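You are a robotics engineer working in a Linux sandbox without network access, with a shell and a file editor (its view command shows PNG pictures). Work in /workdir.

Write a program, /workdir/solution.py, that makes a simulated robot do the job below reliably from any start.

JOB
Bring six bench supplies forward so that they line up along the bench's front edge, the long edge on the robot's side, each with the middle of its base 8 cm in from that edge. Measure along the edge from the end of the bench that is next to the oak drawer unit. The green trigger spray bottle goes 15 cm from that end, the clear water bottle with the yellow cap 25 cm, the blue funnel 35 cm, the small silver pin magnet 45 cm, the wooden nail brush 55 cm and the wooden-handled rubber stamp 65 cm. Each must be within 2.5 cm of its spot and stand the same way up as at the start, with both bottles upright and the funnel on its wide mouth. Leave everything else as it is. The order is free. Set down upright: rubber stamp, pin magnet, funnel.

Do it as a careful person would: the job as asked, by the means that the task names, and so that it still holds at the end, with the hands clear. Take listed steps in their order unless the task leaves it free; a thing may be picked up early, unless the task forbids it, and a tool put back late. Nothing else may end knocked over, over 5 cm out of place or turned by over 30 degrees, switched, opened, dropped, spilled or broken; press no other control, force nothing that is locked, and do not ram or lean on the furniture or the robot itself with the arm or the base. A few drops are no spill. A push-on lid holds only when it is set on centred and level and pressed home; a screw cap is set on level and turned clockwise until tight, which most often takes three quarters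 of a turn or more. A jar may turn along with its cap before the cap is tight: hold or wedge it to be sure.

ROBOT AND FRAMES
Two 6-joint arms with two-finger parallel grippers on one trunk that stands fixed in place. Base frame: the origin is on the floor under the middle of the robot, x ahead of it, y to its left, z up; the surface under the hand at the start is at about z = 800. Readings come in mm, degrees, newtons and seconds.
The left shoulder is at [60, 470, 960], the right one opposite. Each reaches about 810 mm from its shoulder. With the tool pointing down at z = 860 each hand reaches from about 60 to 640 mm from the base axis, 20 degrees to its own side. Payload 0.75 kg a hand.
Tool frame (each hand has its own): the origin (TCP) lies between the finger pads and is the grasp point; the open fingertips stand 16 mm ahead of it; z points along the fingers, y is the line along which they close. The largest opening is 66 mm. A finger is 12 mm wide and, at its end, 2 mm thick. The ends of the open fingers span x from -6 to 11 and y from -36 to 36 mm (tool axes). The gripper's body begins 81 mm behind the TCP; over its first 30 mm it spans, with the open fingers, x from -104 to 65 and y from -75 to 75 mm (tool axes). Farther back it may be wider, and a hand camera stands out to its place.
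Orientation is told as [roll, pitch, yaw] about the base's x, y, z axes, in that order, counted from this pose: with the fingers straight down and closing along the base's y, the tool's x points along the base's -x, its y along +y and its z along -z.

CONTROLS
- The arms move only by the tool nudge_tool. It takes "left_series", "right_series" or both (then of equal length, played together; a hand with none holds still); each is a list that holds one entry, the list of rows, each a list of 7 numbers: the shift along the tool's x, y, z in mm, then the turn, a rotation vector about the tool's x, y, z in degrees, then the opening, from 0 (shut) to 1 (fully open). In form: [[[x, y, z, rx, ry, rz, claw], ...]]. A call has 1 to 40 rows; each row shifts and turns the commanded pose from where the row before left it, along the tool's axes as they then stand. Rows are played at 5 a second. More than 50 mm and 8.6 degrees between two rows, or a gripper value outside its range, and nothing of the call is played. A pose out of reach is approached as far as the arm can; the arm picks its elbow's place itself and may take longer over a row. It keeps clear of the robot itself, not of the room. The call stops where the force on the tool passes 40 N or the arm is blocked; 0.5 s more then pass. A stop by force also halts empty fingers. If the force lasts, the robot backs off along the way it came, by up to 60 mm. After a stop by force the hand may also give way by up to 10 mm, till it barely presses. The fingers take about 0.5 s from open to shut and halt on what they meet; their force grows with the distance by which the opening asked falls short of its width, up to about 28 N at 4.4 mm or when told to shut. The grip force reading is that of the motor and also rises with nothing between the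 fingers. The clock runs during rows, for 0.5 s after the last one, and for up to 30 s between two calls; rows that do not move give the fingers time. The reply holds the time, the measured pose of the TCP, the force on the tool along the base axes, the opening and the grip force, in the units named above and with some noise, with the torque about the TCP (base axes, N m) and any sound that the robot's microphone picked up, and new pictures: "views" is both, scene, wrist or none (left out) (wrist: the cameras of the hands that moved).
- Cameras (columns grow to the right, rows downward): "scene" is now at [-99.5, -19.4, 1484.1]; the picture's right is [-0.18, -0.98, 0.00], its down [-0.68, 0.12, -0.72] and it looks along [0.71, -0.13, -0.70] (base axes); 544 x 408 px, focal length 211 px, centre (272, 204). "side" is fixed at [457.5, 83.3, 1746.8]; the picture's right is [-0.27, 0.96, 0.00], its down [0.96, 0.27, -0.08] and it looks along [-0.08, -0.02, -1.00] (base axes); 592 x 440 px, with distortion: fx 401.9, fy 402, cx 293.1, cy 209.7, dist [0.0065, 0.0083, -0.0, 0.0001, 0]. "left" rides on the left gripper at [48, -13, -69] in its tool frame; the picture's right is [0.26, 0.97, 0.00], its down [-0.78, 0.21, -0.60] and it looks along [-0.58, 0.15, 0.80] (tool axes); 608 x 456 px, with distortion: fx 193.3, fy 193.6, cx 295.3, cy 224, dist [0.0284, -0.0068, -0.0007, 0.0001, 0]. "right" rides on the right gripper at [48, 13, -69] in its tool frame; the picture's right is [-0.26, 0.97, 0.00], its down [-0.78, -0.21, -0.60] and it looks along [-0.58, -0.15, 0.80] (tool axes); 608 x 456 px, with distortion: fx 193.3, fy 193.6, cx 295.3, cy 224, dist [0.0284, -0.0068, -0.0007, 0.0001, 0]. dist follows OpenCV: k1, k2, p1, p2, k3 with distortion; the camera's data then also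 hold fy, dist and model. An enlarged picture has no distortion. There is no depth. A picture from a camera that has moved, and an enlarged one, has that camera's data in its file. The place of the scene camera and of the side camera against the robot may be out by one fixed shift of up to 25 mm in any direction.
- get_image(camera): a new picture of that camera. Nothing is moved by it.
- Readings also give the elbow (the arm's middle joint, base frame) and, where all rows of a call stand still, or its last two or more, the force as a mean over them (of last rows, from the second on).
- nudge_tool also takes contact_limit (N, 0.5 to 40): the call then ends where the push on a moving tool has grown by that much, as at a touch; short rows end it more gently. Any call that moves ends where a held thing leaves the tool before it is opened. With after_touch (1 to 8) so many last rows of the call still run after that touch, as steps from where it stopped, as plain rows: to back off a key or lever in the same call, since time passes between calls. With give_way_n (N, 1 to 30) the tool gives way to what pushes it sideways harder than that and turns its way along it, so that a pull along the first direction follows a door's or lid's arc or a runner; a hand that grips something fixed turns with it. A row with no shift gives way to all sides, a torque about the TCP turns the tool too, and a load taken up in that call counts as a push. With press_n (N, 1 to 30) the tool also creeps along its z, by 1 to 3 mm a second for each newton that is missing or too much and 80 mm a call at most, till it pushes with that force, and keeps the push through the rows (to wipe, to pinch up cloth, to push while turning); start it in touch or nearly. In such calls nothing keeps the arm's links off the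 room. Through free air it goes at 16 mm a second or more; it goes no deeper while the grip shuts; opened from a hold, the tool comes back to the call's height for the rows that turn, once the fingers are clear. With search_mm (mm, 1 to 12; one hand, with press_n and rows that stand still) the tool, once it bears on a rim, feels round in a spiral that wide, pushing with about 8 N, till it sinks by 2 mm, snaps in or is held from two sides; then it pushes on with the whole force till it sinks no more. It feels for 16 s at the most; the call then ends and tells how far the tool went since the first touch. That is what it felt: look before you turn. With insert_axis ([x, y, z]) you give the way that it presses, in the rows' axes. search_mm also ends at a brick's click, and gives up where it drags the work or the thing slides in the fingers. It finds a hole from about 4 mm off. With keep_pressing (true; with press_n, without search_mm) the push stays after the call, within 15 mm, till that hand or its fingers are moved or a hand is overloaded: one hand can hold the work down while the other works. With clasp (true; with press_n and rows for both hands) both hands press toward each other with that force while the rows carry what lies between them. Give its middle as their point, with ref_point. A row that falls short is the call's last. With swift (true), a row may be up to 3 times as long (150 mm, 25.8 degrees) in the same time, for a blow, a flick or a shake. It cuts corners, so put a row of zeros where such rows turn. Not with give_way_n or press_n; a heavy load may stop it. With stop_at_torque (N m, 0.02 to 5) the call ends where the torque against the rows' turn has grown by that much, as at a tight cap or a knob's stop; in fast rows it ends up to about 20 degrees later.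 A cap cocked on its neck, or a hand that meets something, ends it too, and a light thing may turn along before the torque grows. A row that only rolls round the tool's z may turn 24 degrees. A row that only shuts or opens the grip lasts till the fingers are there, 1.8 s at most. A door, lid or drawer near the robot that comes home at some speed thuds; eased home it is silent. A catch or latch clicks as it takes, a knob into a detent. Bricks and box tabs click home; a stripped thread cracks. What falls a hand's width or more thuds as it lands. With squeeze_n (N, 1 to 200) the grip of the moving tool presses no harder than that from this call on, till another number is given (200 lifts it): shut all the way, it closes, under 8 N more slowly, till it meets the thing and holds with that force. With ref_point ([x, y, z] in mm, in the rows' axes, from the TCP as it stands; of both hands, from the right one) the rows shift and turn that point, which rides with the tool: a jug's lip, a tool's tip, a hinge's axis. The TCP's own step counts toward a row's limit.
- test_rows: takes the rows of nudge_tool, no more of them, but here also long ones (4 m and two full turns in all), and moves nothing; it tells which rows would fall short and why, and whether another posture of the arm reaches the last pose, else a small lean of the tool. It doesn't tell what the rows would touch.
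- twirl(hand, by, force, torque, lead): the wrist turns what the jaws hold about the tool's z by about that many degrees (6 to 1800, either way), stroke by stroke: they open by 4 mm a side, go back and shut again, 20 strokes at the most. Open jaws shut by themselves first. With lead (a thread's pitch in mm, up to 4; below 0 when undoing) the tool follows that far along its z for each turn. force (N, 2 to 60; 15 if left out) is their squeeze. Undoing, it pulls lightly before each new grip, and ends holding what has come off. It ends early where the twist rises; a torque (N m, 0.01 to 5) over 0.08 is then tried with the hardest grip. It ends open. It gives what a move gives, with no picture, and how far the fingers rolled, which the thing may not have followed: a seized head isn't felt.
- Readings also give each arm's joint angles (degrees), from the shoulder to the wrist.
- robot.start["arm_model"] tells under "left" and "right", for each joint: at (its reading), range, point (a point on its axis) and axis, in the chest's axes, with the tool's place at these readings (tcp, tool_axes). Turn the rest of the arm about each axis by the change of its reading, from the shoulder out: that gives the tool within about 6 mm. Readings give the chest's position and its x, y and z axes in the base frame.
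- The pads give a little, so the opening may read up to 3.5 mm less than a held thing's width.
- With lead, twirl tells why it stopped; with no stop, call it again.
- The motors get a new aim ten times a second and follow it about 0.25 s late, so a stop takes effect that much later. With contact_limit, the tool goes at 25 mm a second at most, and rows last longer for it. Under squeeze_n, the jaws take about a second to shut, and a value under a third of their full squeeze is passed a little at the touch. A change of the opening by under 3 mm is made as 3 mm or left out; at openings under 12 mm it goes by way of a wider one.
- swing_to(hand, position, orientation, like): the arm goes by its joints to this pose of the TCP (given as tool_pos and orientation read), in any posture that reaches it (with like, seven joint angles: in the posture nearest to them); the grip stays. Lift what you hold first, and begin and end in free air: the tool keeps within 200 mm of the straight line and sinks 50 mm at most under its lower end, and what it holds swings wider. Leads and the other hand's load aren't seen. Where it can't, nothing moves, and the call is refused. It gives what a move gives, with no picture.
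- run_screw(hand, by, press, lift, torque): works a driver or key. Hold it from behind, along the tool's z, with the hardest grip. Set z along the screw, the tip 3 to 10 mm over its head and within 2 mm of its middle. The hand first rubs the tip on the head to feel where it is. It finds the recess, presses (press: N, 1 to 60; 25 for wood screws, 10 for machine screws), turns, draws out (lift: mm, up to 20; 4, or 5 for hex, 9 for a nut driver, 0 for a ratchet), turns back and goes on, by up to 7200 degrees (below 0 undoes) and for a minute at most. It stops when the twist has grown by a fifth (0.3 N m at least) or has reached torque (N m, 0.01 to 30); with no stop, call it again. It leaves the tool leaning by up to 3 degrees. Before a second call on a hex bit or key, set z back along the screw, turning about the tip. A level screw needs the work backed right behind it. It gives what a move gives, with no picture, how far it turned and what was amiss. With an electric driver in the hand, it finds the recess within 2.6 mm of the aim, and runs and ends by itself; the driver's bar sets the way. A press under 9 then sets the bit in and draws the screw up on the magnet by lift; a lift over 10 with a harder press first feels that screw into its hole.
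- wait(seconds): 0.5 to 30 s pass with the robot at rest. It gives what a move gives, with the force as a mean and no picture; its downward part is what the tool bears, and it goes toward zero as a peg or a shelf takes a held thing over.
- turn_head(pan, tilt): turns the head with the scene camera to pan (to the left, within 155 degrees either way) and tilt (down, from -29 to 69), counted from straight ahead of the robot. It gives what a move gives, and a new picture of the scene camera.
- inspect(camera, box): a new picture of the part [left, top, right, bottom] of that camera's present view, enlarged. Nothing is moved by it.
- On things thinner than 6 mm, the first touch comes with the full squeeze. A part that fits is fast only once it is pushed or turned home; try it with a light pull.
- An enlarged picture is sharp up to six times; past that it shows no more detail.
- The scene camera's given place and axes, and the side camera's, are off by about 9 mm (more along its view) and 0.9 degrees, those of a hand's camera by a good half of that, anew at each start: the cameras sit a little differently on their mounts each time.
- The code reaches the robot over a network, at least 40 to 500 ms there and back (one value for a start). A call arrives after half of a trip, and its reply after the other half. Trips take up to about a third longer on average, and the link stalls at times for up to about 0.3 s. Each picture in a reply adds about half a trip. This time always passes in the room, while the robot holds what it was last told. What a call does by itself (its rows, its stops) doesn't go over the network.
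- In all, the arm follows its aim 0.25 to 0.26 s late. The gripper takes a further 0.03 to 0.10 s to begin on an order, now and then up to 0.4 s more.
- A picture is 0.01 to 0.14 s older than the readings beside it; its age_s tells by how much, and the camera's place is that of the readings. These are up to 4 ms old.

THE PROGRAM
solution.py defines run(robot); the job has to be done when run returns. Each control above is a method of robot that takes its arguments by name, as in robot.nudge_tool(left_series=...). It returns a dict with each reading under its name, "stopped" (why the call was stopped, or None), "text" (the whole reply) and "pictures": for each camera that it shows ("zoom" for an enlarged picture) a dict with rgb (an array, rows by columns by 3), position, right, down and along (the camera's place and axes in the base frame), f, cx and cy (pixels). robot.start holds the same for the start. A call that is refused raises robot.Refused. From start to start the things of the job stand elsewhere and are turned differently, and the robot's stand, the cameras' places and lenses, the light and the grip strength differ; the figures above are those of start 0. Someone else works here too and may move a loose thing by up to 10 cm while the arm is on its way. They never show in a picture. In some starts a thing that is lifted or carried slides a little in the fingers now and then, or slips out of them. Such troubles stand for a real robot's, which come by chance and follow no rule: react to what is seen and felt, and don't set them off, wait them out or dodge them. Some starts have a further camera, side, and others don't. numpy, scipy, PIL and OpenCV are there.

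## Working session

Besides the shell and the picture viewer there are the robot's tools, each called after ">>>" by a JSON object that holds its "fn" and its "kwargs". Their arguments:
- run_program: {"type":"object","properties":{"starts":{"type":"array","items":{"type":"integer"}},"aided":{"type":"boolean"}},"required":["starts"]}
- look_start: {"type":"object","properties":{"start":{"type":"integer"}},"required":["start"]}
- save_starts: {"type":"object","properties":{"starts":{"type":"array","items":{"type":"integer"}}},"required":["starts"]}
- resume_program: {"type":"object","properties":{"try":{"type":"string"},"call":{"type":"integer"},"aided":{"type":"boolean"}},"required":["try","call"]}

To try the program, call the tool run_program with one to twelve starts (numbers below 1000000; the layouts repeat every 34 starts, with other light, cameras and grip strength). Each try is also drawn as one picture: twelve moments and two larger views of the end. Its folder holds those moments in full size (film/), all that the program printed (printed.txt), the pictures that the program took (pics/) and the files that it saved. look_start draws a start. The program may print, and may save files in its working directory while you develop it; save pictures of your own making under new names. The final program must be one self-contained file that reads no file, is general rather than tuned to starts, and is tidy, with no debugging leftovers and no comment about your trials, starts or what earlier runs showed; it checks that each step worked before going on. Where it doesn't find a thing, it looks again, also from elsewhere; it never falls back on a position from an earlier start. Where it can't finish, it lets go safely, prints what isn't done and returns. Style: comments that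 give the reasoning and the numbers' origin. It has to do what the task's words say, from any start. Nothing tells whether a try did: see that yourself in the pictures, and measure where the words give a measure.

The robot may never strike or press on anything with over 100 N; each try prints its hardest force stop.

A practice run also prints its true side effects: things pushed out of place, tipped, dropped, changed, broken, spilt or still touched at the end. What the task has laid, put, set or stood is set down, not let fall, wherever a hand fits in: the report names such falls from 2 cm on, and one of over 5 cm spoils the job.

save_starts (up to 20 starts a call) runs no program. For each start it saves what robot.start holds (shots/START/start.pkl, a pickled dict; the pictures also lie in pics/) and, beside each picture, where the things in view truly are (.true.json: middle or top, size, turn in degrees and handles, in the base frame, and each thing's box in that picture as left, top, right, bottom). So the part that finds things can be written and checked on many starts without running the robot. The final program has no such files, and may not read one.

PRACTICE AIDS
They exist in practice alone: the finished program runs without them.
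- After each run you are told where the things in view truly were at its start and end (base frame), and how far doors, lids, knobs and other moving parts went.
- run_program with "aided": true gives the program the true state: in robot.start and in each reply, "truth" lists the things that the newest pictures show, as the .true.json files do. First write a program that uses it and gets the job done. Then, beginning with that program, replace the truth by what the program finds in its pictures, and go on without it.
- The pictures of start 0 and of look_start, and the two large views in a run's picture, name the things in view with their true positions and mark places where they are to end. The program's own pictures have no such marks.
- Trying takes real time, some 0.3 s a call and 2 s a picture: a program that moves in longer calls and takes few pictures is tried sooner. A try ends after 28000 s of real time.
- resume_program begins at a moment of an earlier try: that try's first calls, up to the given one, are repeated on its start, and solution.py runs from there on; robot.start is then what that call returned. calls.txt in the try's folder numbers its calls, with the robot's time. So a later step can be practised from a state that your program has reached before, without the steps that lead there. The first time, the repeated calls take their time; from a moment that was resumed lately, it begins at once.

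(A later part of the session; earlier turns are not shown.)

>>> {"fn": "run_program", "kwargs": {"starts": [9196,9198,9199,9200,9202,9203,9204,9205,9206,9207]}}

```text
start 9196: the program ran to its end; ended at 489 s after 282 calls; force stops 0; side effects: none; picture: runs/036_start9196/film.png
truly, at the start (base frame, mm): nail brush middle [458.0, -42.0, 817.0], turned -90.0 degrees; laminate bench middle [810.0, 750.0, 400.0], turned -90.0 degrees; rubber stamp middle [468.0, 169.0, 839.0], turned -90.0 degrees; steel pin magnet middle [619.0, 243.0, 813.0], turned 104.0 degrees; trigger spray bottle middle [566.0, -227.0, 912.0], turned -90.0 degrees; water bottle middle [550.0, -10.0, 906.0], turned -90.0 degrees; funnel middle [650.0, 120.0, 862.0], turned -90.0 degrees; lid middle [550.0, -10.0, 1010.0], turned -90.0 degrees; spray bottle trigger middle [566.0, -196.0, 980.0], turned to -0.0 degrees (shut 0.0, open 20.0)
truly, at the end (base frame, mm): nail brush middle [352.0, 197.0, 817.0], turned 4.0 degrees; laminate bench middle [810.0, 750.0, 400.0], turned -90.0 degrees; rubber stamp middle [352.0, 298.0, 839.0], turned -90.0 degrees; steel pin magnet middle [354.0, 98.0, 813.0], turned 114.0 degrees; trigger spray bottle middle [359.0, -201.0, 912.0], turned -159.0 degrees; water bottle middle [351.0, -106.0, 906.0], turned -101.0 degrees; funnel middle [357.0, 0.0, 862.0], turned -38.0 degrees; spray bottle trigger middle [387.0, -189.0, 980.0], turned to -0.0 degrees (shut 0.0, open 20.0); lid middle [351.0, -106.0, 1010.0], turned -101.0 degrees; big amethyst cluster middle [612.0, 527.0, 829.0], turned -90.0 degrees; pale amethyst middle [659.0, 509.0, 829.0], turned -90.0 degrees; long dark amethyst middle [655.0, 559.0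, 824.0], turned -90.0 degrees
truly, parts that move: spray bottle trigger turns from 0 (shut) to 20 (open) degrees: -0 at the start, -0 to -0 on the way, -0 at the end

start 9198: the program ran to its end; ended at 474 s after 311 calls; force stops 0; side effects: none; picture: runs/036_start9198/film.png
truly, at the start (base frame, mm): nail brush middle [414.0, 105.0, 817.0], turned -90.0 degrees; laminate bench middle [860.0, 800.0, 400.0], turned -90.0 degrees; rubber stamp middle [594.0, 357.0, 839.0], turned -90.0 degrees; steel pin magnet middle [527.0, 301.0, 813.0], turned -119.0 degrees; trigger spray bottle middle [498.0, -129.0, 912.0], turned -90.0 degrees; water bottle middle [600.0, 40.0, 906.0], turned -90.0 degrees; funnel middle [700.0, 170.0, 862.0], turned -90.0 degrees; spray bottle trigger middle [498.0, -98.0, 980.0], turned to -0.0 degrees (shut 0.0, open 20.0); lid middle [600.0, 40.0, 1010.0], turned -90.0 degrees
truly, at the end (base frame, mm): nail brush middle [400.0, 250.0, 817.0], turned -50.0 degrees; laminate bench middle [860.0, 800.0, 400.0], turned -90.0 degrees; rubber stamp middle [402.0, 351.0, 839.0], turned -91.0 degrees; steel pin magnet middle [400.0, 152.0, 813.0], turned -119.0 degrees; trigger spray bottle middle [401.0, -145.0, 912.0], turned -82.0 degrees; water bottle middle [402.0, -54.0, 906.0], turned -140.0 degrees; funnel middle [410.0, 47.0, 862.0], turned -40.0 degrees; spray bottle trigger middle [397.0, -114.0, 980.0], turned to -0.0 degrees (shut 0.0, open 20.0); lid middle [402.0, -54.0, 1010.0], turned -140.0 degrees
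truly, parts that move: spray bottle trigger turns from 0 (shut) to 20 (open) degrees: -0 at the start, -0 to -0 on the way, -0 at the end
Setback: the spray bottle has slid in the fingers.

start 9199: the program ran to its end; ended at 362 s after 247 calls; force stops 0; side effects: none; picture: runs/036_start9199/film.png
truly, at the start (base frame, mm): nail brush middle [357.0, 107.0, 817.0], turned -90.0 degrees; laminate bench middle [810.0, 750.0, 400.0], turned -90.0 degrees; rubber stamp middle [433.0, 369.0, 839.0], turned -90.0 degrees; steel pin magnet middle [652.0, 120.0, 813.0], turned -98.0 degrees; trigger spray bottle middle [474.0, -88.0, 912.0], turned -90.0 degrees; water bottle middle [550.0, -10.0, 906.0], turned -90.0 degrees; funnel middle [641.0, 241.0, 862.0], turned -180.0 degrees; spray bottle trigger middle [474.0, -57.0, 980.0], turned to -0.0 degrees (shut 0.0, open 20.0); lid middle [550.0, -10.0, 1010.0], turned -90.0 degrees
truly, at the end (base frame, mm): nail brush middle [352.0, 196.0, 817.0], turned -91.0 degrees; laminate bench middle [810.0, 750.0, 400.0], turned -90.0 degrees; rubber stamp middle [350.0, 297.0, 839.0], turned -90.0 degrees; steel pin magnet middle [351.0, 102.0, 813.0], turned -39.0 degrees; trigger spray bottle middle [350.0, -195.0, 912.0], turned -91.0 degrees; water bottle middle [357.0, -108.0, 906.0], turned -140.0 degrees; funnel middle [341.0, 2.0, 862.0], turned 179.0 degrees; spray bottle trigger middle [351.0, -164.0, 980.0], turned to -0.0 degrees (shut 0.0, open 20.0); lid middle [357.0, -108.0, 1010.0], turned -140.0 degrees; big amethyst cluster middle [612.0, 527.0, 829.0], turned -90.0 degrees; pale amethyst middle [659.0, 509.0, 829.0], turned -90.0 degrees; long dark amethyst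 middle [655.0, 559.0, 824.0], turned -90.0 degrees; small dark amethyst middle [683.0, 501.0, 818.0], turned -90.0 degrees; bismuth crystal middle [622.0, 606.0, 816.0], turned -90.0 degrees
truly, parts that move: spray bottle trigger turns from 0 (shut) to 20 (open) degrees: -0 at the start, -0 to -0 on the way, -0 at the end

start 9200: the program ran to its end; ended at 409 s after 269 calls; force stops 0; side effects: none; picture: runs/036_start9200/film.png
truly, at the start (base frame, mm): nail brush middle [534.0, 247.0, 817.0], turned -90.0 degrees; laminate bench middle [810.0, 800.0, 400.0], turned -90.0 degrees; rubber stamp middle [492.0, 400.0, 839.0], turned -90.0 degrees; steel pin magnet middle [584.0, 387.0, 813.0], turned -39.0 degrees; trigger spray bottle middle [488.0, -74.0, 912.0], turned -90.0 degrees; water bottle middle [550.0, 40.0, 906.0], turned -90.0 degrees; funnel middle [638.0, 195.0, 862.0], turned 0.0 degrees; spray bottle trigger middle [488.0, -43.0, 980.0], turned to -0.0 degrees (shut 0.0, open 20.0); lid middle [550.0, 40.0, 1010.0], turned -90.0 degrees; measuring jug middle [750.0, -170.0, 872.0], turned -90.0 degrees
truly, at the end (base frame, mm): nail brush middle [351.0, 249.0, 817.0], turned -130.0 degrees; laminate bench middle [810.0, 800.0, 400.0], turned -90.0 degrees; rubber stamp middle [353.0, 350.0, 839.0], turned -91.0 degrees; steel pin magnet middle [351.0, 152.0, 813.0], turned -39.0 degrees; trigger spray bottle middle [352.0, -153.0, 912.0], turned -150.0 degrees; water bottle middle [352.0, -57.0, 906.0], turned -80.0 degrees; funnel middle [362.0, 51.0, 862.0], turned -22.0 degrees; spray bottle trigger middle [379.0, -138.0, 980.0], turned to -0.0 degrees (shut 0.0, open 20.0); big amethyst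 cluster middle [612.0, 577.0, 829.0], turned -90.0 degrees; pale amethyst middle [659.0, 559.0, 829.0], turned -90.0 degrees; lid middle [352.0, -57.0, 1010.0], turned -80.0 degrees; long dark amethyst middle [655.0, 609.0, 824.0], turned -90.0 degrees
truly, parts that move: spray bottle trigger turns from 0 (shut) to 20 (open) degrees: -0 at the start, -0 to -0 on the way, -0 at the end

start 9202: the program ran to its end; ended at 423 s after 251 calls; force stops 0; side effects: none; picture: runs/036_start9202/film.png
truly, at the start (base frame, mm): nail brush middle [546.0, 53.0, 817.0], turned -90.0 degrees; laminate bench middle [810.0, 700.0, 400.0], turned -90.0 degrees; rubber stamp middle [520.0, 314.0, 839.0], turned -90.0 degrees; steel pin magnet middle [444.0, 46.0, 813.0], turned -125.0 degrees; trigger spray bottle middle [465.0, -113.0, 912.0], turned -90.0 degrees; water bottle middle [550.0, -60.0, 906.0], turned -90.0 degrees; funnel middle [650.0, 70.0, 862.0], turned -90.0 degrees; spray bottle trigger middle [465.0, -82.0, 980.0], turned to -0.0 degrees (shut 0.0, open 20.0); lid middle [550.0, -60.0, 1010.0], turned -90.0 degrees
truly, at the end (base frame, mm): nail brush middle [354.0, 145.0, 817.0], turned -5.0 degrees; laminate bench middle [810.0, 700.0, 400.0], turned -90.0 degrees; rubber stamp middle [354.0, 248.0, 839.0], turned -90.0 degrees; steel pin magnet middle [351.0, 51.0, 813.0], turned -126.0 degrees; trigger spray bottle middle [350.0, -247.0, 912.0], turned -91.0 degrees; water bottle middle [347.0, -149.0, 906.0], turned -159.0 degrees; funnel middle [343.0, -49.0, 862.0], turned -136.0 degrees; spray bottle trigger middle [351.0, -217.0, 980.0], turned to -0.0 degrees (shut 0.0, open 20.0); lid middle [347.0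, -149.0, 1010.0], turned -159.0 degrees; big amethyst cluster middle [612.0, 477.0, 829.0], turned -90.0 degrees; pale amethyst middle [659.0, 459.0, 829.0], turned -90.0 degrees; long dark amethyst middle [655.0, 509.0, 824.0], turned -90.0 degrees
truly, parts that move: spray bottle trigger turns from 0 (shut) to 20 (open) degrees: -0 at the start, -0 to -0 on the way, -0 at the end

start 9203: the program ran to its end; ended at 427 s after 251 calls; force stops 1, the hardest at 40 N; side effects: none; picture: runs/036_start9203/film.png
truly, at the start (base frame, mm): nail brush middle [448.0, 189.0, 817.0], turned -90.0 degrees; laminate bench middle [760.0, 750.0, 400.0], turned -90.0 degrees; rubber stamp middle [402.0, 218.0, 839.0], turned -90.0 degrees; steel pin magnet middle [397.0, 106.0, 813.0], turned 68.0 degrees; trigger spray bottle middle [580.0, -71.0, 912.0], turned -90.0 degrees; water bottle middle [500.0, -10.0, 906.0], turned -90.0 degrees; funnel middle [600.0, 120.0, 862.0], turned -90.0 degrees; lid middle [500.0, -10.0, 1010.0], turned -90.0 degrees; spray bottle trigger middle [580.0, -40.0, 980.0], turned to -0.0 degrees (shut 0.0, open 20.0)
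truly, at the end (base frame, mm): nail brush middle [300.0, 199.0, 817.0], turned -50.0 degrees; laminate bench middle [760.0, 750.0, 400.0], turned -90.0 degrees; rubber stamp middle [303.0, 296.0, 839.0], turned -90.0 degrees; steel pin magnet middle [299.0, 101.0, 813.0], turned 57.0 degrees; trigger spray bottle middle [292.0, -180.0, 912.0], turned -58.0 degrees; water bottle middle [301.0, -102.0, 906.0], turned -80.0 degrees; funnel middle [295.0, -3.0, 862.0], turned -140.0 degrees; spray bottle trigger middle [276.0, -153.0, 980.0], turned to -0.0 degrees (shut 0.0, open 20.0); big amethyst cluster middle [562.0, 527.0, 829.0], turned -90.0 degrees; lid middle [301.0, -102.0, 1010.0], turned -80.0 degrees; pale amethyst middle [609.0, 509.0, 829.0], turned -90.0 degrees; long dark amethyst middle [605.0, 559.0, 824.0], turned -90.0 degrees; small dark amethyst middle [633.0, 501.0, 818.0], turned -90.0 degrees; small bismuth bar middle [553.0, 599.0, 812.0], turned -90.0 degrees; bismuth crystal middle [572.0, 606.0, 816.0], turned -90.0 degrees
truly, parts that move: spray bottle trigger turns from 0 (shut) to 20 (open) degrees: -0 at the start, -0 to -0 on the way, -0 at the end

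start 9204: the program ran to its end; ended at 434 s after 255 calls; force stops 0; side effects: none; picture: runs/036_start9204/film.png
truly, at the start (base frame, mm): nail brush middle [427.0, -6.0, 817.0], turned -90.0 degrees; laminate bench middle [810.0, 750.0, 400.0], turned -90.0 degrees; rubber stamp middle [458.0, 195.0, 839.0], turned -90.0 degrees; steel pin magnet middle [637.0, 251.0, 813.0], turned 157.0 degrees; trigger spray bottle middle [448.0, -176.0, 912.0], turned -90.0 degrees; water bottle middle [550.0, -10.0, 906.0], turned -90.0 degrees; funnel middle [650.0, 120.0, 862.0], turned -90.0 degrees; spray bottle trigger middle [448.0, -145.0, 980.0], turned to -0.0 degrees (shut 0.0, open 20.0); lid middle [550.0, -10.0, 1010.0], turned -90.0 degrees
truly, at the end (base frame, mm): nail brush middle [350.0, 198.0, 817.0], turned 36.0 degrees; laminate bench middle [810.0, 750.0, 400.0], turned -90.0 degrees; rubber stamp middle [352.0, 298.0, 839.0], turned -89.0 degrees; steel pin magnet middle [350.0, 101.0, 813.0], turned 156.0 degrees; trigger spray bottle middle [357.0, -198.0, 912.0], turned -131.0 degrees; water bottle middle [347.0, -99.0, 906.0], turned -130.0 degrees; funnel middle [343.0, -4.0, 862.0], turned -139.0 degrees; spray bottle trigger middle [377.0, -174.0, 980.0], turned to -0.0 degrees (shut 0.0, open 20.0); lid middle [347.0, -99.0, 1010.0], turned -130.0 degrees; big amethyst cluster middle [612.0, 527.0, 829.0], turned -90.0 degrees; pale amethyst middle [659.0, 509.0, 829.0], turned -90.0 degrees; long dark amethyst middle [655.0, 559.0, 824.0], turned -90.0 degrees; small bismuth bar middle [603.0, 599.0, 812.0], turned -90.0 degrees; small dark amethyst middle [683.0, 501.0, 818.0], turned -90.0 degrees
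truly, parts that move: spray bottle trigger turns from 0 (shut) to 20 (open) degrees: -0 at the start, -0 to -0 on the way, -0 at the end

start 9205: the program ran to its end; ended at 406 s after 244 calls; force stops 0; side effects: none; picture: runs/036_start9205/film.png
truly, at the start (base frame, mm): nail brush middle [443.0, 43.0, 817.0], turned -90.0 degrees; laminate bench middle [810.0, 700.0, 400.0], turned -90.0 degrees; rubber stamp middle [597.0, 238.0, 839.0], turned -90.0 degrees; steel pin magnet middle [470.0, 276.0, 813.0], turned 173.0 degrees; trigger spray bottle middle [582.0, -182.0, 912.0], turned -90.0 degrees; water bottle middle [550.0, -60.0, 906.0], turned -90.0 degrees; funnel middle [650.0, 70.0, 862.0], turned -90.0 degrees; lid middle [550.0, -60.0, 1010.0], turned -90.0 degrees; spray bottle trigger middle [582.0, -151.0, 980.0], turned to -0.0 degrees (shut 0.0, open 20.0); big amethyst cluster middle [612.0, 477.0, 829.0], turned -90.0 degrees
truly, at the end (base frame, mm): nail brush middle [352.0, 148.0, 817.0], turned -90.0 degrees; laminate bench middle [810.0, 700.0, 400.0], turned -90.0 degrees; rubber stamp middle [349.0, 254.0, 839.0], turned -101.0 degrees; steel pin magnet middle [351.0, 54.0, 813.0], turned 173.0 degrees; trigger spray bottle middle [362.0, -252.0, 912.0], turned -170.0 degrees; water bottle middle [348.0, -157.0, 906.0], turned -140.0 degrees; funnel middle [343.0, -52.0, 862.0], turned -139.0 degrees; spray bottle trigger middle [392.0, -246.0, 980.0], turned to -0.0 degrees (shut 0.0, open 20.0); lid middle [348.0, -157.0, 1010.0], turned -140.0 degrees; big amethyst cluster middle [612.0, 477.0, 829.0], turned -90.0 degrees; pale amethyst middle [659.0, 459.0, 829.0], turned -90.0 degrees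; long dark amethyst middle [655.0, 509.0, 824.0], turned -90.0 degrees; small dark amethyst middle [683.0, 451.0, 818.0], turned -90.0 degrees
truly, parts that move: spray bottle trigger turns from 0 (shut) to 20 (open) degrees: -0 at the start, -0 to -0 on the way, -0 at the end

start 9206: the program ran to its end; ended at 411 s after 276 calls; force stops 0; side effects: none; picture: runs/036_start9206/film.png
truly, at the start (base frame, mm): nail brush middle [434.0, 82.0, 817.0], turned -90.0 degrees; laminate bench middle [760.0, 700.0, 400.0], turned -90.0 degrees; rubber stamp middle [557.0, 338.0, 839.0], turned -90.0 degrees; steel pin magnet middle [445.0, 237.0, 813.0], turned -51.0 degrees; trigger spray bottle middle [388.0, -173.0, 912.0], turned -90.0 degrees; water bottle middle [500.0, -60.0, 906.0], turned -90.0 degrees; funnel middle [595.0, 58.0, 862.0], turned 90.0 degrees; spray bottle trigger middle [388.0, -142.0, 980.0], turned to -0.0 degrees (shut 0.0, open 20.0); lid middle [500.0, -60.0, 1010.0], turned -90.0 degrees
truly, at the end (base frame, mm): nail brush middle [303.0, 145.0, 817.0], turned -101.0 degrees; laminate bench middle [760.0, 700.0, 400.0], turned -90.0 degrees; rubber stamp middle [302.0, 250.0, 839.0], turned -89.0 degrees; steel pin magnet middle [303.0, 53.0, 813.0], turned -51.0 degrees; trigger spray bottle middle [303.0, -245.0, 912.0], turned -91.0 degrees; water bottle middle [300.0, -154.0, 906.0], turned -149.0 degrees; funnel middle [307.0, -41.0, 862.0], turned 51.0 degrees; spray bottle trigger middle [303.0, -214.0, 980.0], turned to -0.0 degrees (shut 0.0, open 20.0); lid middle [300.0, -154.0, 1010.0], turned -149.0 degrees; big amethyst cluster middle [562.0, 477.0, 829.0], turned -90.0 degrees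; pale amethyst middle [609.0, 459.0, 829.0], turned -90.0 degrees; small bismuth bar middle [553.0, 549.0, 812.0], turned -90.0 degrees; long dark amethyst middle [605.0, 509.0, 824.0], turned -90.0 degrees; bismuth crystal middle [572.0, 556.0, 816.0], turned -90.0 degrees; small dark amethyst middle [633.0, 451.0, 818.0], turned -90.0 degrees; green bismuth note middle [574.0, 570.0, 808.0], its own corners [[551.0, 593.0, 809.0], [546.0, 551.0, 808.0], [598.0, 543.0, 808.0], [596.0, 597.0, 808.0]], 100% lying open
truly, parts that move: spray bottle trigger turns from 0 (shut) to 20 (open) degrees: -0 at the start, -0 to -0 on the way, -0 at the end

start 9207: the program ran to its end; ended at 420 s after 244 calls; force stops 0; side effects: none; picture: runs/036_start9207/film.png
truly, at the start (base frame, mm): nail brush middle [419.0, 117.0, 817.0], turned -90.0 degrees; laminate bench middle [810.0, 700.0, 400.0], turned -90.0 degrees; rubber stamp middle [576.0, 340.0, 839.0], turned -90.0 degrees; steel pin magnet middle [487.0, 88.0, 813.0], turned 27.0 degrees; trigger spray bottle middle [431.0, -202.0, 912.0], turned -90.0 degrees; water bottle middle [609.0, -114.0, 906.0], turned 90.0 degrees; funnel middle [650.0, 70.0, 862.0], turned -90.0 degrees; spray bottle trigger middle [431.0, -171.0, 980.0], turned to -0.0 degrees (shut 0.0, open 20.0); lid middle [609.0, -114.0, 1010.0], turned 90.0 degrees
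truly, at the end (base frame, mm): nail brush middle [351.0, 146.0, 817.0], turned -94.0 degrees; laminate bench middle [810.0, 700.0, 400.0], turned -90.0 degrees; rubber stamp middle [352.0, 246.0, 839.0], turned -90.0 degrees; steel pin magnet middle [351.0, 52.0, 813.0], turned 7.0 degrees; trigger spray bottle middle [353.0, -248.0, 912.0], turned -90.0 degrees; water bottle middle [341.0, -153.0, 906.0], turned 19.0 degrees; funnel middle [343.0, -54.0, 862.0], turned -139.0 degrees; spray bottle trigger middle [353.0, -217.0, 980.0], turned to -0.0 degrees (shut 0.0, open 20.0); lid middle [341.0, -153.0, 1010.0], turned 19.0 degrees; big amethyst cluster middle [612.0, 477.0, 829.0], turned -90.0 degrees; pale amethyst middle [659.0, 459.0, 829.0], turned -90.0 degrees; long dark amethyst middle [655.0, 509.0, 824.0], turned -90.0 degrees; peach stilbite on basalt middle [618.0, 632.0, 820.0], turned -90.0 degrees; alabaster slab middle [659.0, 570.0, 814.0], turned -90.0 degrees
truly, parts that move: spray bottle trigger turns from 0 (shut) to 20 (open) degrees: -0 at the start, -0 to -0 on the way, -0 at the end
```

>>> {"fn": "run_program", "kwargs": {"starts": [9185,9186,9193,9195,9197,9201,9208,9209,9210,9211,9212,9213]}}

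```text
start 9185: the program ran to its end; ended at 478 s after 337 calls; force stops 0; side effects: none; picture: runs/037_start9185/film.png
truly, at the start (base frame, mm): nail brush middle [411.0, 138.0, 817.0], turned -90.0 degrees; laminate bench middle [810.0, 750.0, 400.0], turned -90.0 degrees; rubber stamp middle [606.0, 404.0, 839.0], turned -90.0 degrees; steel pin magnet middle [478.0, 120.0, 813.0], turned 123.0 degrees; trigger spray bottle middle [623.0, -160.0, 912.0], turned -90.0 degrees; water bottle middle [550.0, -10.0, 906.0], turned -90.0 degrees; funnel middle [650.0, 120.0, 862.0], turned -90.0 degrees; lid middle [550.0, -10.0, 1010.0], turned -90.0 degrees; spray bottle trigger middle [623.0, -129.0, 980.0], turned to -0.0 degrees (shut 0.0, open 20.0)
truly, at the end (base frame, mm): nail brush middle [352.0, 196.0, 817.0], turned -129.0 degrees; laminate bench middle [810.0, 750.0, 400.0], turned -90.0 degrees; rubber stamp middle [351.0, 296.0, 839.0], turned -101.0 degrees; steel pin magnet middle [351.0, 99.0, 813.0], turned 133.0 degrees; trigger spray bottle middle [365.0, -203.0, 912.0], turned -160.0 degrees; water bottle middle [352.0, -106.0, 906.0], turned -50.0 degrees; funnel middle [345.0, -4.0, 862.0], turned -139.0 degrees; spray bottle trigger middle [393.0, -193.0, 980.0], turned to -0.0 degrees (shut 0.0, open 20.0); lid middle [352.0, -106.0, 1010.0], turned -50.0 degrees; big amethyst cluster middle [612.0, 527.0, 829.0], turned -90.0 degrees; pale amethyst middle [659.0, 509.0, 829.0], turned -90.0 degrees; small bismuth bar middle [603.0, 599.0, 812.0], turned -90.0 degrees; long dark amethyst middle [655.0, 559.0, 824.0], turned -90.0 degrees
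truly, parts that move: spray bottle trigger turns from 0 (shut) to 20 (open) degrees: -0 at the start, -0 to -0 on the way, -0 at the end; ultrasonic bath timer knob turns from 0 (shut) to 270 (open) degrees: 0 at the start, 0 to 0 on the way, 0 at the end

start 9186: the program ran to its end; ended at 512 s after 253 calls; force stops 0; side effects: none; picture: runs/037_start9186/film.png
truly, at the start (base frame, mm): nail brush middle [564.0, 19.0, 817.0], turned -90.0 degrees; laminate bench middle [860.0, 800.0, 400.0], turned -90.0 degrees; rubber stamp middle [618.0, 328.0, 839.0], turned -90.0 degrees; steel pin magnet middle [553.0, 296.0, 813.0], turned 108.0 degrees; trigger spray bottle middle [518.0, -123.0, 912.0], turned -90.0 degrees; water bottle middle [627.0, 48.0, 906.0], turned 180.0 degrees; funnel middle [700.0, 170.0, 862.0], turned -90.0 degrees; spray bottle trigger middle [518.0, -92.0, 980.0], turned to -0.0 degrees (shut 0.0, open 20.0); lid middle [627.0, 48.0, 1010.0], turned 180.0 degrees
truly, at the end (base frame, mm): nail brush middle [407.0, 246.0, 817.0], turned 9.0 degrees; laminate bench middle [860.0, 800.0, 400.0], turned -90.0 degrees; rubber stamp middle [403.0, 349.0, 839.0], turned -91.0 degrees; steel pin magnet middle [401.0, 153.0, 813.0], turned 109.0 degrees; trigger spray bottle middle [403.0, -152.0, 912.0], turned -139.0 degrees; water bottle middle [398.0, -58.0, 906.0], turned -171.0 degrees; funnel middle [385.0, 54.0, 862.0], turned -151.0 degrees; spray bottle trigger middle [426.0, -132.0, 980.0], turned to -0.0 degrees (shut 0.0, open 20.0); lid middle [398.0, -58.0, 1010.0], turned -171.0 degrees
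truly, parts that move: spray bottle trigger turns from 0 (shut) to 20 (open) degrees: -0 at the start, -0 to -0 on the way, -0 at the end

start 9193: the program ran to its end; ended at 461 s after 277 calls; force stops 0; side effects: none; picture: runs/037_start9193/film.png
truly, at the start (base frame, mm): nail brush middle [363.0, 58.0, 817.0], turned -90.0 degrees; laminate bench middle [810.0, 750.0, 400.0], turned -90.0 degrees; rubber stamp middle [531.0, 232.0, 839.0], turned -90.0 degrees; steel pin magnet middle [531.0, 158.0, 813.0], turned -23.0 degrees; trigger spray bottle middle [630.0, -146.0, 912.0], turned -90.0 degrees; water bottle middle [493.0, -53.0, 906.0], turned -89.0 degrees; funnel middle [650.0, 120.0, 862.0], turned -90.0 degrees; lid middle [493.0, -53.0, 1010.0], turned -89.0 degrees; spray bottle trigger middle [630.0, -115.0, 980.0], turned to -0.0 degrees (shut 0.0, open 20.0)
truly, at the end (base frame, mm): nail brush middle [350.0, 197.0, 817.0], turned -90.0 degrees; laminate bench middle [810.0, 750.0, 400.0], turned -90.0 degrees; rubber stamp middle [351.0, 296.0, 839.0], turned -90.0 degrees; steel pin magnet middle [350.0, 100.0, 813.0], turned -44.0 degrees; trigger spray bottle middle [361.0, -201.0, 912.0], turned -170.0 degrees; water bottle middle [352.0, -109.0, 906.0], turned -89.0 degrees; funnel middle [344.0, -2.0, 862.0], turned -139.0 degrees; lid middle [352.0, -109.0, 1010.0], turned -89.0 degrees; big amethyst cluster middle [612.0, 527.0, 829.0], turned -90.0 degrees; pale amethyst middle [659.0, 509.0, 829.0], turned -90.0 degrees; small bismuth bar middle [603.0, 599.0, 812.0], turned -90.0 degrees; long dark amethyst middle [655.0, 559.0, 824.0], turned -90.0 degrees
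truly, parts that move: spray bottle trigger turns from 0 (shut) to 20 (open) degrees: -0 at the start, -0 to -0 on the way, -0 at the end; ultrasonic bath timer knob turns from 0 (shut) to 270 (open) degrees: 0 at the start, 0 to 0 on the way, 0 at the end

start 9195: the program ran to its end; ended at 484 s after 278 calls; force stops 0; side effects: none; picture: runs/037_start9195/film.png
truly, at the start (base frame, mm): nail brush middle [477.0, 128.0, 817.0], turned -90.0 degrees; laminate bench middle [860.0, 750.0, 400.0], turned -90.0 degrees; rubber stamp middle [540.0, 287.0, 839.0], turned -90.0 degrees; steel pin magnet middle [530.0, 175.0, 813.0], turned 42.0 degrees; trigger spray bottle middle [505.0, -181.0, 912.0], turned -90.0 degrees; water bottle middle [600.0, -10.0, 906.0], turned -90.0 degrees; funnel middle [700.0, 120.0, 862.0], turned -90.0 degrees; spray bottle trigger middle [505.0, -150.0, 980.0], turned to -0.0 degrees (shut 0.0, open 20.0); lid middle [600.0, -10.0, 1010.0], turned -90.0 degrees; big amethyst cluster middle [662.0, 527.0, 829.0], turned -90.0 degrees
truly, at the end (base frame, mm): nail brush middle [401.0, 202.0, 817.0], turned -120.0 degrees; laminate bench middle [860.0, 750.0, 400.0], turned -90.0 degrees; rubber stamp middle [403.0, 303.0, 839.0], turned -90.0 degrees; steel pin magnet middle [401.0, 105.0, 813.0], turned 32.0 degrees; trigger spray bottle middle [399.0, -197.0, 912.0], turned -91.0 degrees; water bottle middle [406.0, -102.0, 906.0], turned -152.0 degrees; funnel middle [396.0, -2.0, 862.0], turned -134.0 degrees; spray bottle trigger middle [400.0, -167.0, 980.0], turned to -0.0 degrees (shut 0.0, open 20.0); lid middle [406.0, -102.0, 1010.0], turned -152.0 degrees; big amethyst cluster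 middle [662.0, 527.0, 829.0], turned -90.0 degrees
truly, parts that move: spray bottle trigger turns from 0 (shut) to 20 (open) degrees: -0 at the start, -0 to -0 on the way, -0 at the end

start 9197: the program ran to its end; ended at 441 s after 251 calls; force stops 0; side effects: none; picture: runs/037_start9197/film.png
truly, at the start (base frame, mm): nail brush middle [415.0, 89.0, 817.0], turned -90.0 degrees; laminate bench middle [810.0, 800.0, 400.0], turned -90.0 degrees; rubber stamp middle [603.0, 379.0, 839.0], turned -90.0 degrees; steel pin magnet middle [518.0, 144.0, 813.0], turned 27.0 degrees; trigger spray bottle middle [447.0, -124.0, 912.0], turned -90.0 degrees; water bottle middle [619.0, 10.0, 906.0], turned 90.0 degrees; funnel middle [650.0, 170.0, 862.0], turned -90.0 degrees; spray bottle trigger middle [447.0, -93.0, 980.0], turned to -0.0 degrees (shut 0.0, open 20.0); lid middle [619.0, 10.0, 1010.0], turned 90.0 degrees; big amethyst cluster middle [612.0, 577.0, 829.0], turned -90.0 degrees; pale amethyst middle [659.0, 559.0, 829.0], turned -90.0 degrees; measuring jug middle [750.0, -170.0, 872.0], turned -90.0 degrees; small dark amethyst middle [683.0, 551.0, 818.0], turned -90.0 degrees
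truly, at the end (base frame, mm): nail brush middle [351.0, 247.0, 817.0], turned -89.0 degrees; laminate bench middle [810.0, 800.0, 400.0], turned -90.0 degrees; rubber stamp middle [355.0, 348.0, 839.0], turned -90.0 degrees; steel pin magnet middle [350.0, 148.0, 813.0], turned 67.0 degrees; trigger spray bottle middle [344.0, -150.0, 912.0], turned -50.0 degrees; water bottle middle [350.0, -53.0, 906.0], turned 20.0 degrees; funnel middle [360.0, 46.0, 862.0], turned -40.0 degrees; spray bottle trigger middle [325.0, -127.0, 980.0], turned to -0.0 degrees (shut 0.0, open 20.0); lid middle [350.0, -53.0, 1010.0], turned 20.0 degrees; big amethyst cluster middle [612.0, 577.0, 829.0], turned -90.0 degrees; pale amethyst middle [659.0, 559.0, 829.0], turned -90.0 degrees
truly, parts that move: spray bottle trigger turns from 0 (shut) to 20 (open) degrees: -0 at the start, -0 to -0 on the way, -0 at the end

start 9201: the program ran to its end; ended at 411 s after 266 calls; force stops 0; side effects: none; picture: runs/037_start9201/film.png
truly, at the start (base frame, mm): nail brush middle [455.0, 158.0, 817.0], turned -90.0 degrees; laminate bench middle [860.0, 800.0, 400.0], turned -90.0 degrees; rubber stamp middle [541.0, 350.0, 839.0], turned -90.0 degrees; steel pin magnet middle [501.0, 234.0, 813.0], turned 134.0 degrees; trigger spray bottle middle [568.0, -130.0, 912.0], turned -90.0 degrees; water bottle middle [617.0, 35.0, 906.0], turned 1.0 degrees; funnel middle [700.0, 170.0, 862.0], turned -90.0 degrees; spray bottle trigger middle [568.0, -99.0, 980.0], turned to -0.0 degrees (shut 0.0, open 20.0); lid middle [617.0, 35.0, 1010.0], turned 1.0 degrees
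truly, at the end (base frame, mm): nail brush middle [401.0, 249.0, 817.0], turned -89.0 degrees; laminate bench middle [860.0, 800.0, 400.0], turned -90.0 degrees; rubber stamp middle [403.0, 348.0, 839.0], turned -90.0 degrees; steel pin magnet middle [401.0, 153.0, 813.0], turned 153.0 degrees; trigger spray bottle middle [410.0, -157.0, 912.0], turned -159.0 degrees; water bottle middle [405.0, -56.0, 906.0], turned -80.0 degrees; funnel middle [408.0, 46.0, 862.0], turned -49.0 degrees; spray bottle trigger middle [439.0, -147.0, 980.0], turned to -0.0 degrees (shut 0.0, open 20.0); lid middle [405.0, -56.0, 1010.0], turned -80.0 degrees; big amethyst cluster middle [662.0, 577.0, 829.0], turned -90.0 degrees
truly, parts that move: spray bottle trigger turns from 0 (shut) to 20 (open) degrees: -0 at the start, -0 to -0 on the way, -0 at the end

start 9208: the program ran to its end; ended at 525 s after 287 calls; force stops 0; side effects: none; picture: runs/037_start9208/film.png
truly, at the start (base frame, mm): nail brush middle [481.0, 19.0, 817.0], turned -90.0 degrees; laminate bench middle [810.0, 700.0, 400.0], turned -90.0 degrees; rubber stamp middle [589.0, 298.0, 839.0], turned -90.0 degrees; steel pin magnet middle [439.0, 118.0, 813.0], turned 21.0 degrees; trigger spray bottle middle [633.0, -151.0, 912.0], turned -90.0 degrees; water bottle middle [550.0, -60.0, 906.0], turned -90.0 degrees; funnel middle [650.0, 70.0, 862.0], turned -90.0 degrees; lid middle [550.0, -60.0, 1010.0], turned -90.0 degrees; spray bottle trigger middle [633.0, -120.0, 980.0], turned to -0.0 degrees (shut 0.0, open 20.0)
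truly, at the end (base frame, mm): nail brush middle [351.0, 145.0, 817.0], turned -100.0 degrees; laminate bench middle [810.0, 700.0, 400.0], turned -90.0 degrees; rubber stamp middle [354.0, 246.0, 839.0], turned -90.0 degrees; steel pin magnet middle [351.0, 51.0, 813.0], turned 21.0 degrees; trigger spray bottle middle [351.0, -247.0, 912.0], turned -100.0 degrees; water bottle middle [348.0, -152.0, 906.0], turned -99.0 degrees; funnel middle [344.0, -55.0, 862.0], turned -139.0 degrees; spray bottle trigger middle [357.0, -217.0, 980.0], turned to -0.0 degrees (shut 0.0, open 20.0); lid middle [348.0, -152.0, 1010.0], turned -99.0 degrees; big amethyst cluster middle [612.0, 477.0, 829.0], turned -90.0 degrees; pale amethyst middle [659.0, 459.0, 829.0], turned -90.0 degrees; long dark amethyst middle [655.0, 509.0, 824.0], turned -90.0 degrees
truly, parts that move: spray bottle trigger turns from 0 (shut) to 20 (open) degrees: -0 at the start, -0 to -0 on the way, -0 at the end; ultrasonic bath timer knob turns from 0 (shut) to 270 (open) degrees: 0 at the start, 0 to 0 on the way, 0 at the end

start 9209: the program ran to its end; ended at 383 s after 248 calls; force stops 0; side effects: none; picture: runs/037_start9209/film.png
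truly, at the start (base frame, mm): nail brush middle [366.0, 105.0, 817.0], turned -90.0 degrees; laminate bench middle [760.0, 700.0, 400.0], turned -90.0 degrees; rubber stamp middle [517.0, 276.0, 839.0], turned -90.0 degrees; steel pin magnet middle [449.0, 216.0, 813.0], turned 132.0 degrees; trigger spray bottle middle [580.0, -145.0, 912.0], turned -90.0 degrees; water bottle middle [500.0, -60.0, 906.0], turned -90.0 degrees; funnel middle [629.0, 129.0, 862.0], turned 90.0 degrees; lid middle [500.0, -60.0, 1010.0], turned -90.0 degrees; spray bottle trigger middle [580.0, -114.0, 980.0], turned to -0.0 degrees (shut 0.0, open 20.0)
truly, at the end (base frame, mm): nail brush middle [301.0, 146.0, 817.0], turned -100.0 degrees; laminate bench middle [760.0, 700.0, 400.0], turned -90.0 degrees; rubber stamp middle [304.0, 246.0, 839.0], turned -91.0 degrees; steel pin magnet middle [299.0, 51.0, 813.0], turned 133.0 degrees; trigger spray bottle middle [308.0, -247.0, 912.0], turned -160.0 degrees; water bottle middle [298.0, -153.0, 906.0], turned -90.0 degrees; funnel middle [309.0, -42.0, 862.0], turned 41.0 degrees; spray bottle trigger middle [336.0, -236.0, 980.0], turned to -0.0 degrees (shut 0.0, open 20.0); lid middle [298.0, -153.0, 1010.0], turned -90.0 degrees; big amethyst cluster middle [562.0, 477.0, 829.0], turned -90.0 degrees; pale amethyst middle [609.0, 459.0, 829.0], turned -90.0 degrees; small bismuth bar middle [553.0, 549.0, 812.0], turned -90.0 degrees; long dark amethyst middle [605.0, 509.0, 824.0], turned -90.0 degrees; bismuth crystal middle [572.0, 556.0, 816.0], turned -90.0 degrees; green bismuth note middle [574.0, 570.0, 808.0], its own corners [[551.0, 593.0, 809.0], [546.0, 551.0, 808.0], [598.0, 543.0, 808.0], [596.0, 597.0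, 808.0]], 100% lying open; small dark amethyst middle [633.0, 451.0, 818.0], turned -90.0 degrees
truly, parts that move: spray bottle trigger turns from 0 (shut) to 20 (open) degrees: -0 at the start, -0 to -0 on the way, -0 at the end

start 9210: the program ran to its end; ended at 476 s after 248 calls; force stops 0; side effects: none; picture: runs/037_start9210/film.png
truly, at the start (base frame, mm): nail brush middle [407.0, 81.0, 817.0], turned -90.0 degrees; laminate bench middle [810.0, 800.0, 400.0], turned -90.0 degrees; rubber stamp middle [512.0, 455.0, 839.0], turned -90.0 degrees; steel pin magnet middle [490.0, 308.0, 813.0], turned -121.0 degrees; trigger spray bottle middle [426.0, -62.0, 912.0], turned -90.0 degrees; water bottle middle [548.0, -15.0, 906.0], turned -90.0 degrees; funnel middle [650.0, 170.0, 862.0], turned -90.0 degrees; spray bottle trigger middle [426.0, -31.0, 980.0], turned to -0.0 degrees (shut 0.0, open 20.0); lid middle [548.0, -15.0, 1010.0], turned -90.0 degrees; big amethyst cluster middle [612.0, 577.0, 829.0], turned -90.0 degrees; pale amethyst middle [659.0, 559.0, 829.0], turned -90.0 degrees; small dark amethyst middle [683.0, 551.0, 818.0], turned -90.0 degrees; long dark amethyst middle [655.0, 609.0, 824.0], turned -90.0 degrees; small bismuth bar middle [603.0, 649.0, 812.0], turned -90.0 degrees; bismuth crystal middle [622.0, 656.0, 816.0], turned -90.0 degrees; grey and purple jasper middle [719.0, 571.0, 822.0], turned -90.0 degrees
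truly, at the end (base frame, mm): nail brush middle [353.0, 242.0, 817.0], turned -89.0 degrees; laminate bench middle [810.0, 800.0, 400.0], turned -90.0 degrees; rubber stamp middle [354.0, 347.0, 839.0], turned -90.0 degrees; steel pin magnet middle [349.0, 154.0, 813.0], turned -120.0 degrees; trigger spray bottle middle [348.0, -148.0, 912.0], turned -91.0 degrees; water bottle middle [352.0, -53.0, 906.0], turned -141.0 degrees; funnel middle [360.0, 50.0, 862.0], turned -35.0 degrees; spray bottle trigger middle [349.0, -117.0, 980.0], turned to -0.0 degrees (shut 0.0, open 20.0); big amethyst cluster middle [612.0, 577.0, 829.0], turned -90.0 degrees; lid middle [352.0, -53.0, 1010.0], turned -141.0 degrees; pale amethyst middle [659.0, 559.0, 829.0], turned -90.0 degrees; long dark amethyst middle [655.0, 609.0, 824.0], turned -90.0 degrees; small dark amethyst middle [683.0, 551.0, 818.0], turned -90.0 degrees; small bismuth bar middle [603.0, 649.0, 812.0], turned -90.0 degrees
truly, parts that move: spray bottle trigger turns from 0 (shut) to 20 (open) degrees: -0 at the start, -0 to -0 on the way, -0 at the end

start 9211: the program ran to its end; ended at 465 s after 296 calls; force stops 0; side effects: none; picture: runs/037_start9211/film.png
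truly, at the start (base frame, mm): nail brush middle [454.0, 129.0, 817.0], turned -90.0 degrees; laminate bench middle [810.0, 800.0, 400.0], turned -90.0 degrees; rubber stamp middle [467.0, 287.0, 839.0], turned -90.0 degrees; steel pin magnet middle [603.0, 300.0, 813.0], turned -173.0 degrees; trigger spray bottle middle [618.0, -77.0, 912.0], turned -90.0 degrees; water bottle middle [550.0, 40.0, 906.0], turned -90.0 degrees; funnel middle [650.0, 170.0, 862.0], turned -90.0 degrees; lid middle [550.0, 40.0, 1010.0], turned -90.0 degrees; spray bottle trigger middle [618.0, -46.0, 980.0], turned to -0.0 degrees (shut 0.0, open 20.0); measuring jug middle [750.0, -170.0, 872.0], turned -90.0 degrees
truly, at the end (base frame, mm): nail brush middle [350.0, 250.0, 817.0], turned -81.0 degrees; laminate bench middle [810.0, 800.0, 400.0], turned -90.0 degrees; rubber stamp middle [351.0, 352.0, 839.0], turned -90.0 degrees; steel pin magnet middle [351.0, 154.0, 813.0], turned 147.0 degrees; trigger spray bottle middle [349.0, -144.0, 912.0], turned -71.0 degrees; water bottle middle [351.0, -50.0, 906.0], turned -69.0 degrees; funnel middle [346.0, 48.0, 862.0], turned -139.0 degrees; spray bottle trigger middle [339.0, -115.0, 980.0], turned to -0.0 degrees (shut 0.0, open 20.0); big amethyst cluster middle [612.0, 577.0, 829.0], turned -90.0 degrees
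truly, parts that move: spray bottle trigger turns from 0 (shut) to 20 (open) degrees: -0 at the start, -0 to -0 on the way, -0 at the end; ultrasonic bath timer knob turns from 0 (shut) to 270 (open) degrees: 0 at the start, 0 to 0 on the way, 0 at the end

start 9212: the program ran to its end; ended at 398 s after 257 calls; force stops 0; side effects: none; picture: runs/037_start9212/film.png
truly, at the start (base frame, mm): nail brush middle [459.0, 107.0, 817.0], turned -90.0 degrees; laminate bench middle [760.0, 700.0, 400.0], turned -90.0 degrees; rubber stamp middle [512.0, 332.0, 839.0], turned -90.0 degrees; steel pin magnet middle [382.0, 186.0, 813.0], turned -120.0 degrees; trigger spray bottle middle [584.0, -103.0, 912.0], turned -90.0 degrees; water bottle middle [500.0, -60.0, 906.0], turned -90.0 degrees; funnel middle [600.0, 70.0, 862.0], turned -90.0 degrees; lid middle [500.0, -60.0, 1010.0], turned -90.0 degrees; spray bottle trigger middle [584.0, -72.0, 980.0], turned to -0.0 degrees (shut 0.0, open 20.0)
truly, at the end (base frame, mm): nail brush middle [301.0, 146.0, 817.0], turned -101.0 degrees; laminate bench middle [760.0, 700.0, 400.0], turned -90.0 degrees; rubber stamp middle [303.0, 245.0, 839.0], turned -90.0 degrees; steel pin magnet middle [300.0, 50.0, 813.0], turned -120.0 degrees; trigger spray bottle middle [299.0, -242.0, 913.0], turned -91.0 degrees; water bottle middle [302.0, -153.0, 906.0], turned -90.0 degrees; funnel middle [295.0, -55.0, 862.0], turned -139.0 degrees; spray bottle trigger middle [298.0, -211.0, 980.0], turned to -0.0 degrees (shut 0.0, open 20.0); lid middle [302.0, -153.0, 1010.0], turned -90.0 degrees; big amethyst cluster middle [562.0, 477.0, 829.0], turned -90.0 degrees; pale amethyst middle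 [609.0, 459.0, 829.0], turned -90.0 degrees; long dark amethyst middle [605.0, 509.0, 824.0], turned -90.0 degrees; grey and purple jasper middle [669.0, 471.0, 822.0], turned -90.0 degrees; white magnesite slab middle [633.0, 575.0, 815.0], turned -90.0 degrees
truly, parts that move: spray bottle trigger turns from 0 (shut) to 20 (open) degrees: -0 at the start, -0 to -0 on the way, -0 at the end

start 9213: the program ran to its end; ended at 383 s after 259 calls; force stops 0; side effects: none; picture: runs/037_start9213/film.png
truly, at the start (base frame, mm): nail brush middle [437.0, 156.0, 817.0], turned -90.0 degrees; laminate bench middle [760.0, 700.0, 400.0], turned -90.0 degrees; rubber stamp middle [526.0, 202.0, 839.0], turned -90.0 degrees; steel pin magnet middle [435.0, 73.0, 813.0], turned -5.0 degrees; trigger spray bottle middle [566.0, -271.0, 912.0], turned -90.0 degrees; water bottle middle [500.0, -60.0, 906.0], turned -90.0 degrees; funnel middle [600.0, 70.0, 862.0], turned -90.0 degrees; lid middle [500.0, -60.0, 1010.0], turned -90.0 degrees; spray bottle trigger middle [566.0, -240.0, 980.0], turned to -0.0 degrees (shut 0.0, open 20.0)
truly, at the end (base frame, mm): nail brush middle [303.0, 148.0, 817.0], turned -1.0 degrees; laminate bench middle [760.0, 700.0, 400.0], turned -90.0 degrees; rubber stamp middle [302.0, 252.0, 839.0], turned -89.0 degrees; steel pin magnet middle [300.0, 55.0, 813.0], turned -3.0 degrees; trigger spray bottle middle [304.0, -251.0, 912.0], turned -140.0 degrees; water bottle middle [300.0, -145.0, 906.0], turned -128.0 degrees; funnel middle [296.0, -55.0, 862.0], turned -141.0 degrees; spray bottle trigger middle [327.0, -231.0, 980.0], turned to -0.0 degrees (shut 0.0, open 20.0); lid middle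 [300.0, -145.0, 1010.0], turned -128.0 degrees; big amethyst cluster middle [562.0, 477.0, 829.0], turned -90.0 degrees; pale amethyst middle [609.0, 459.0, 829.0], turned -90.0 degrees; long dark amethyst middle [605.0, 509.0, 824.0], turned -90.0 degrees; small bismuth bar middle [553.0, 549.0, 812.0], turned -90.0 degrees; bismuth crystal middle [572.0, 556.0, 816.0], turned -90.0 degrees; green bismuth note middle [574.0, 570.0, 808.0], its own corners [[551.0, 593.0, 809.0], [546.0, 551.0, 808.0], [598.0, 543.0, 808.0], [596.0, 597.0, 808.0]], 100% lying open; alabaster slab middle [609.0, 570.0, 814.0], turned -90.0 degrees
truly, parts that move: spray bottle trigger turns from 0 (shut) to 20 (open) degrees: -0 at the start, -0 to -0 on the way, -0 at the end
Setback: the nail brush is not where it was.
```

```bash
cd /workdir; md5sum solution.py; cp -r src src_037; cp solution.py solution_037.py; cat runs/035_start9194/printed.txt; grep -v inspect runs/035_start9194/calls.txt | awk '{printf "%s:%s%s ", $1,$2,($4=="nudge_tool"?"":"["$4"]")}' | fold -w 200; echo; ls runs/035_start9194/pics | grep -v 'json\|zoom' | tr '\n' ' '; cat runs/035_start9194/pics/$(ls runs/035_start9194/pics | grep 'right.json' | tail -1)
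```

```text
d07292bcf04aaf59f1e78a6be3bb5822  solution.py
1:2.6 2:7.1 3:8.7 4:9.6 5:11.1 6:11.9 7:13.5 8:14.3 9:17.1 10:21.9 11:23.6 12:24.4 13:26.8 14:27.7 15:29.2 16:30.0 17:31.5[turn_head] 24:38.0[swing_to] 25:41.0 26:41.9 27:45.2 28:46.0[swing_to] 29:49.
1 30:49.9 31:53.3 32:55.2[swing_to] 33:56.5 34:60.3 37:64.4 38:66.0 39:66.8 40:69.4 41:70.3 42:72.7 43:73.9 44:74.8 45:76.2 46:77.5 47:78.8 48:80.0 49:82.3 50:83.9 51:85.2 52:86.0 55:90.6 56:91.5 57:9
3.3 58:94.6 59:95.8 60:97.7 61:99.5 62:101.0 63:104.0 64:109.7 71:112.9[swing_to] 72:114.2 73:118.0 76:120.1 77:120.9 78:123.6 79:124.9 80:126.1 81:127.0 82:129.5 83:130.8 84:132.0 85:132.9 86:134.4 8
7:136.5 88:138.7 89:139.6 92:143.8 93:144.7 94:146.2 95:148.4 96:150.5 97:152.3 98:154.6 99:157.7 100:161.8 107:166.0[swing_to] 108:167.3 109:172.2 112:174.2 113:175.1 114:177.8 115:178.6 116:180.1 11
7:182.4 118:183.2 119:185.7 120:188.0 121:188.8 124:191.4 125:192.3 126:193.8 127:196.0 128:198.3 129:200.1 130:201.6 131:204.6 132:209.4 139:213.1[swing_to] 140:214.5 141:219.4 144:221.5 145:222.5 14
6:225.4 147:226.6 148:227.9 149:228.8 150:231.3 151:232.1 152:234.4 153:236.6 154:237.9 155:238.7 158:245.5 159:246.8 160:247.6 161:249.1 162:251.4 163:253.4 164:255.1 165:256.5 166:259.6 167:262.6 17
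4:266.5[swing_to] 175:267.8 176:271.6 179:274.9 180:276.6 181:277.4 182:278.8 183:281.2 184:282.5 185:283.4 186:285.8 187:287.0 188:287.9 189:290.5 190:292.2 191:293.4 192:294.3 195:302.7 196:303.6 19
7:305.1 198:306.7 199:308.6 200:310.1 201:313.1 202:317.9 209:321.3[swing_to] 210:322.8 211:326.8 214:330.7 215:332.4 216:333.2 217:335.9 218:336.7 219:339.1 220:339.9 221:342.5 222:344.2 223:345.0 22
6:350.9 227:352.2 228:353.0 229:354.5 230:356.2 231:358.0 232:359.9 233:361.3 234:364.4 235:369.8 242:372.5[swing_to] 243:373.8 244:377.7 247:380.9 248:382.6 249:383.4 250:386.2 251:387.5 252:388.7 25
3:390.0 254:390.9 255:393.5 256:394.7 257:395.6 258:397.9 259:399.6 260:400.4 263:406.4 264:407.6 265:408.5 266:410.4 267:412.2 268:413.7 269:416.9 270:422.7 
000_left.png 000_right.png 000_scene.png 000_side.png 005_left.png 007_left.png 010_left.png 015_right.png 017_right.png 020_right.png 021_scene.png 031_left.png 036_right.png 048_left.png 050_left.png 054_left.png 064_left.png 069_left.png 094_right.png 099_right.png 104_right.png 108_right.png 113_right.png 136_right.png 139_right.png 142_right.png 146_right.png 150_right.png 173_right.png 177_right.png 179_right.png 184_right.png 190_right.png 213_left.png 217_left.png 220_left.png 225_left.png 229_left.png 251_left.png 253_left.png 255_left.png 259_left.png 264_left.png 286_left.png 292_left.png 295_left.png 298_left.png 304_left.png {"position": [291.2, -310.6, 1063.6], "right": [-0.6116, 0.7788, 0.1391], "down": [0.3098, 0.0739, 0.9479], "along": [0.728, 0.6229, -0.2865], "f": 193.3, "cx": 295.3, "cy": 224.0, "fy": 193.6, "dist": [0.0284, -0.0068, -0.0007, 0.0001, 0], "model": "radial", "age_s": 0.035}
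```

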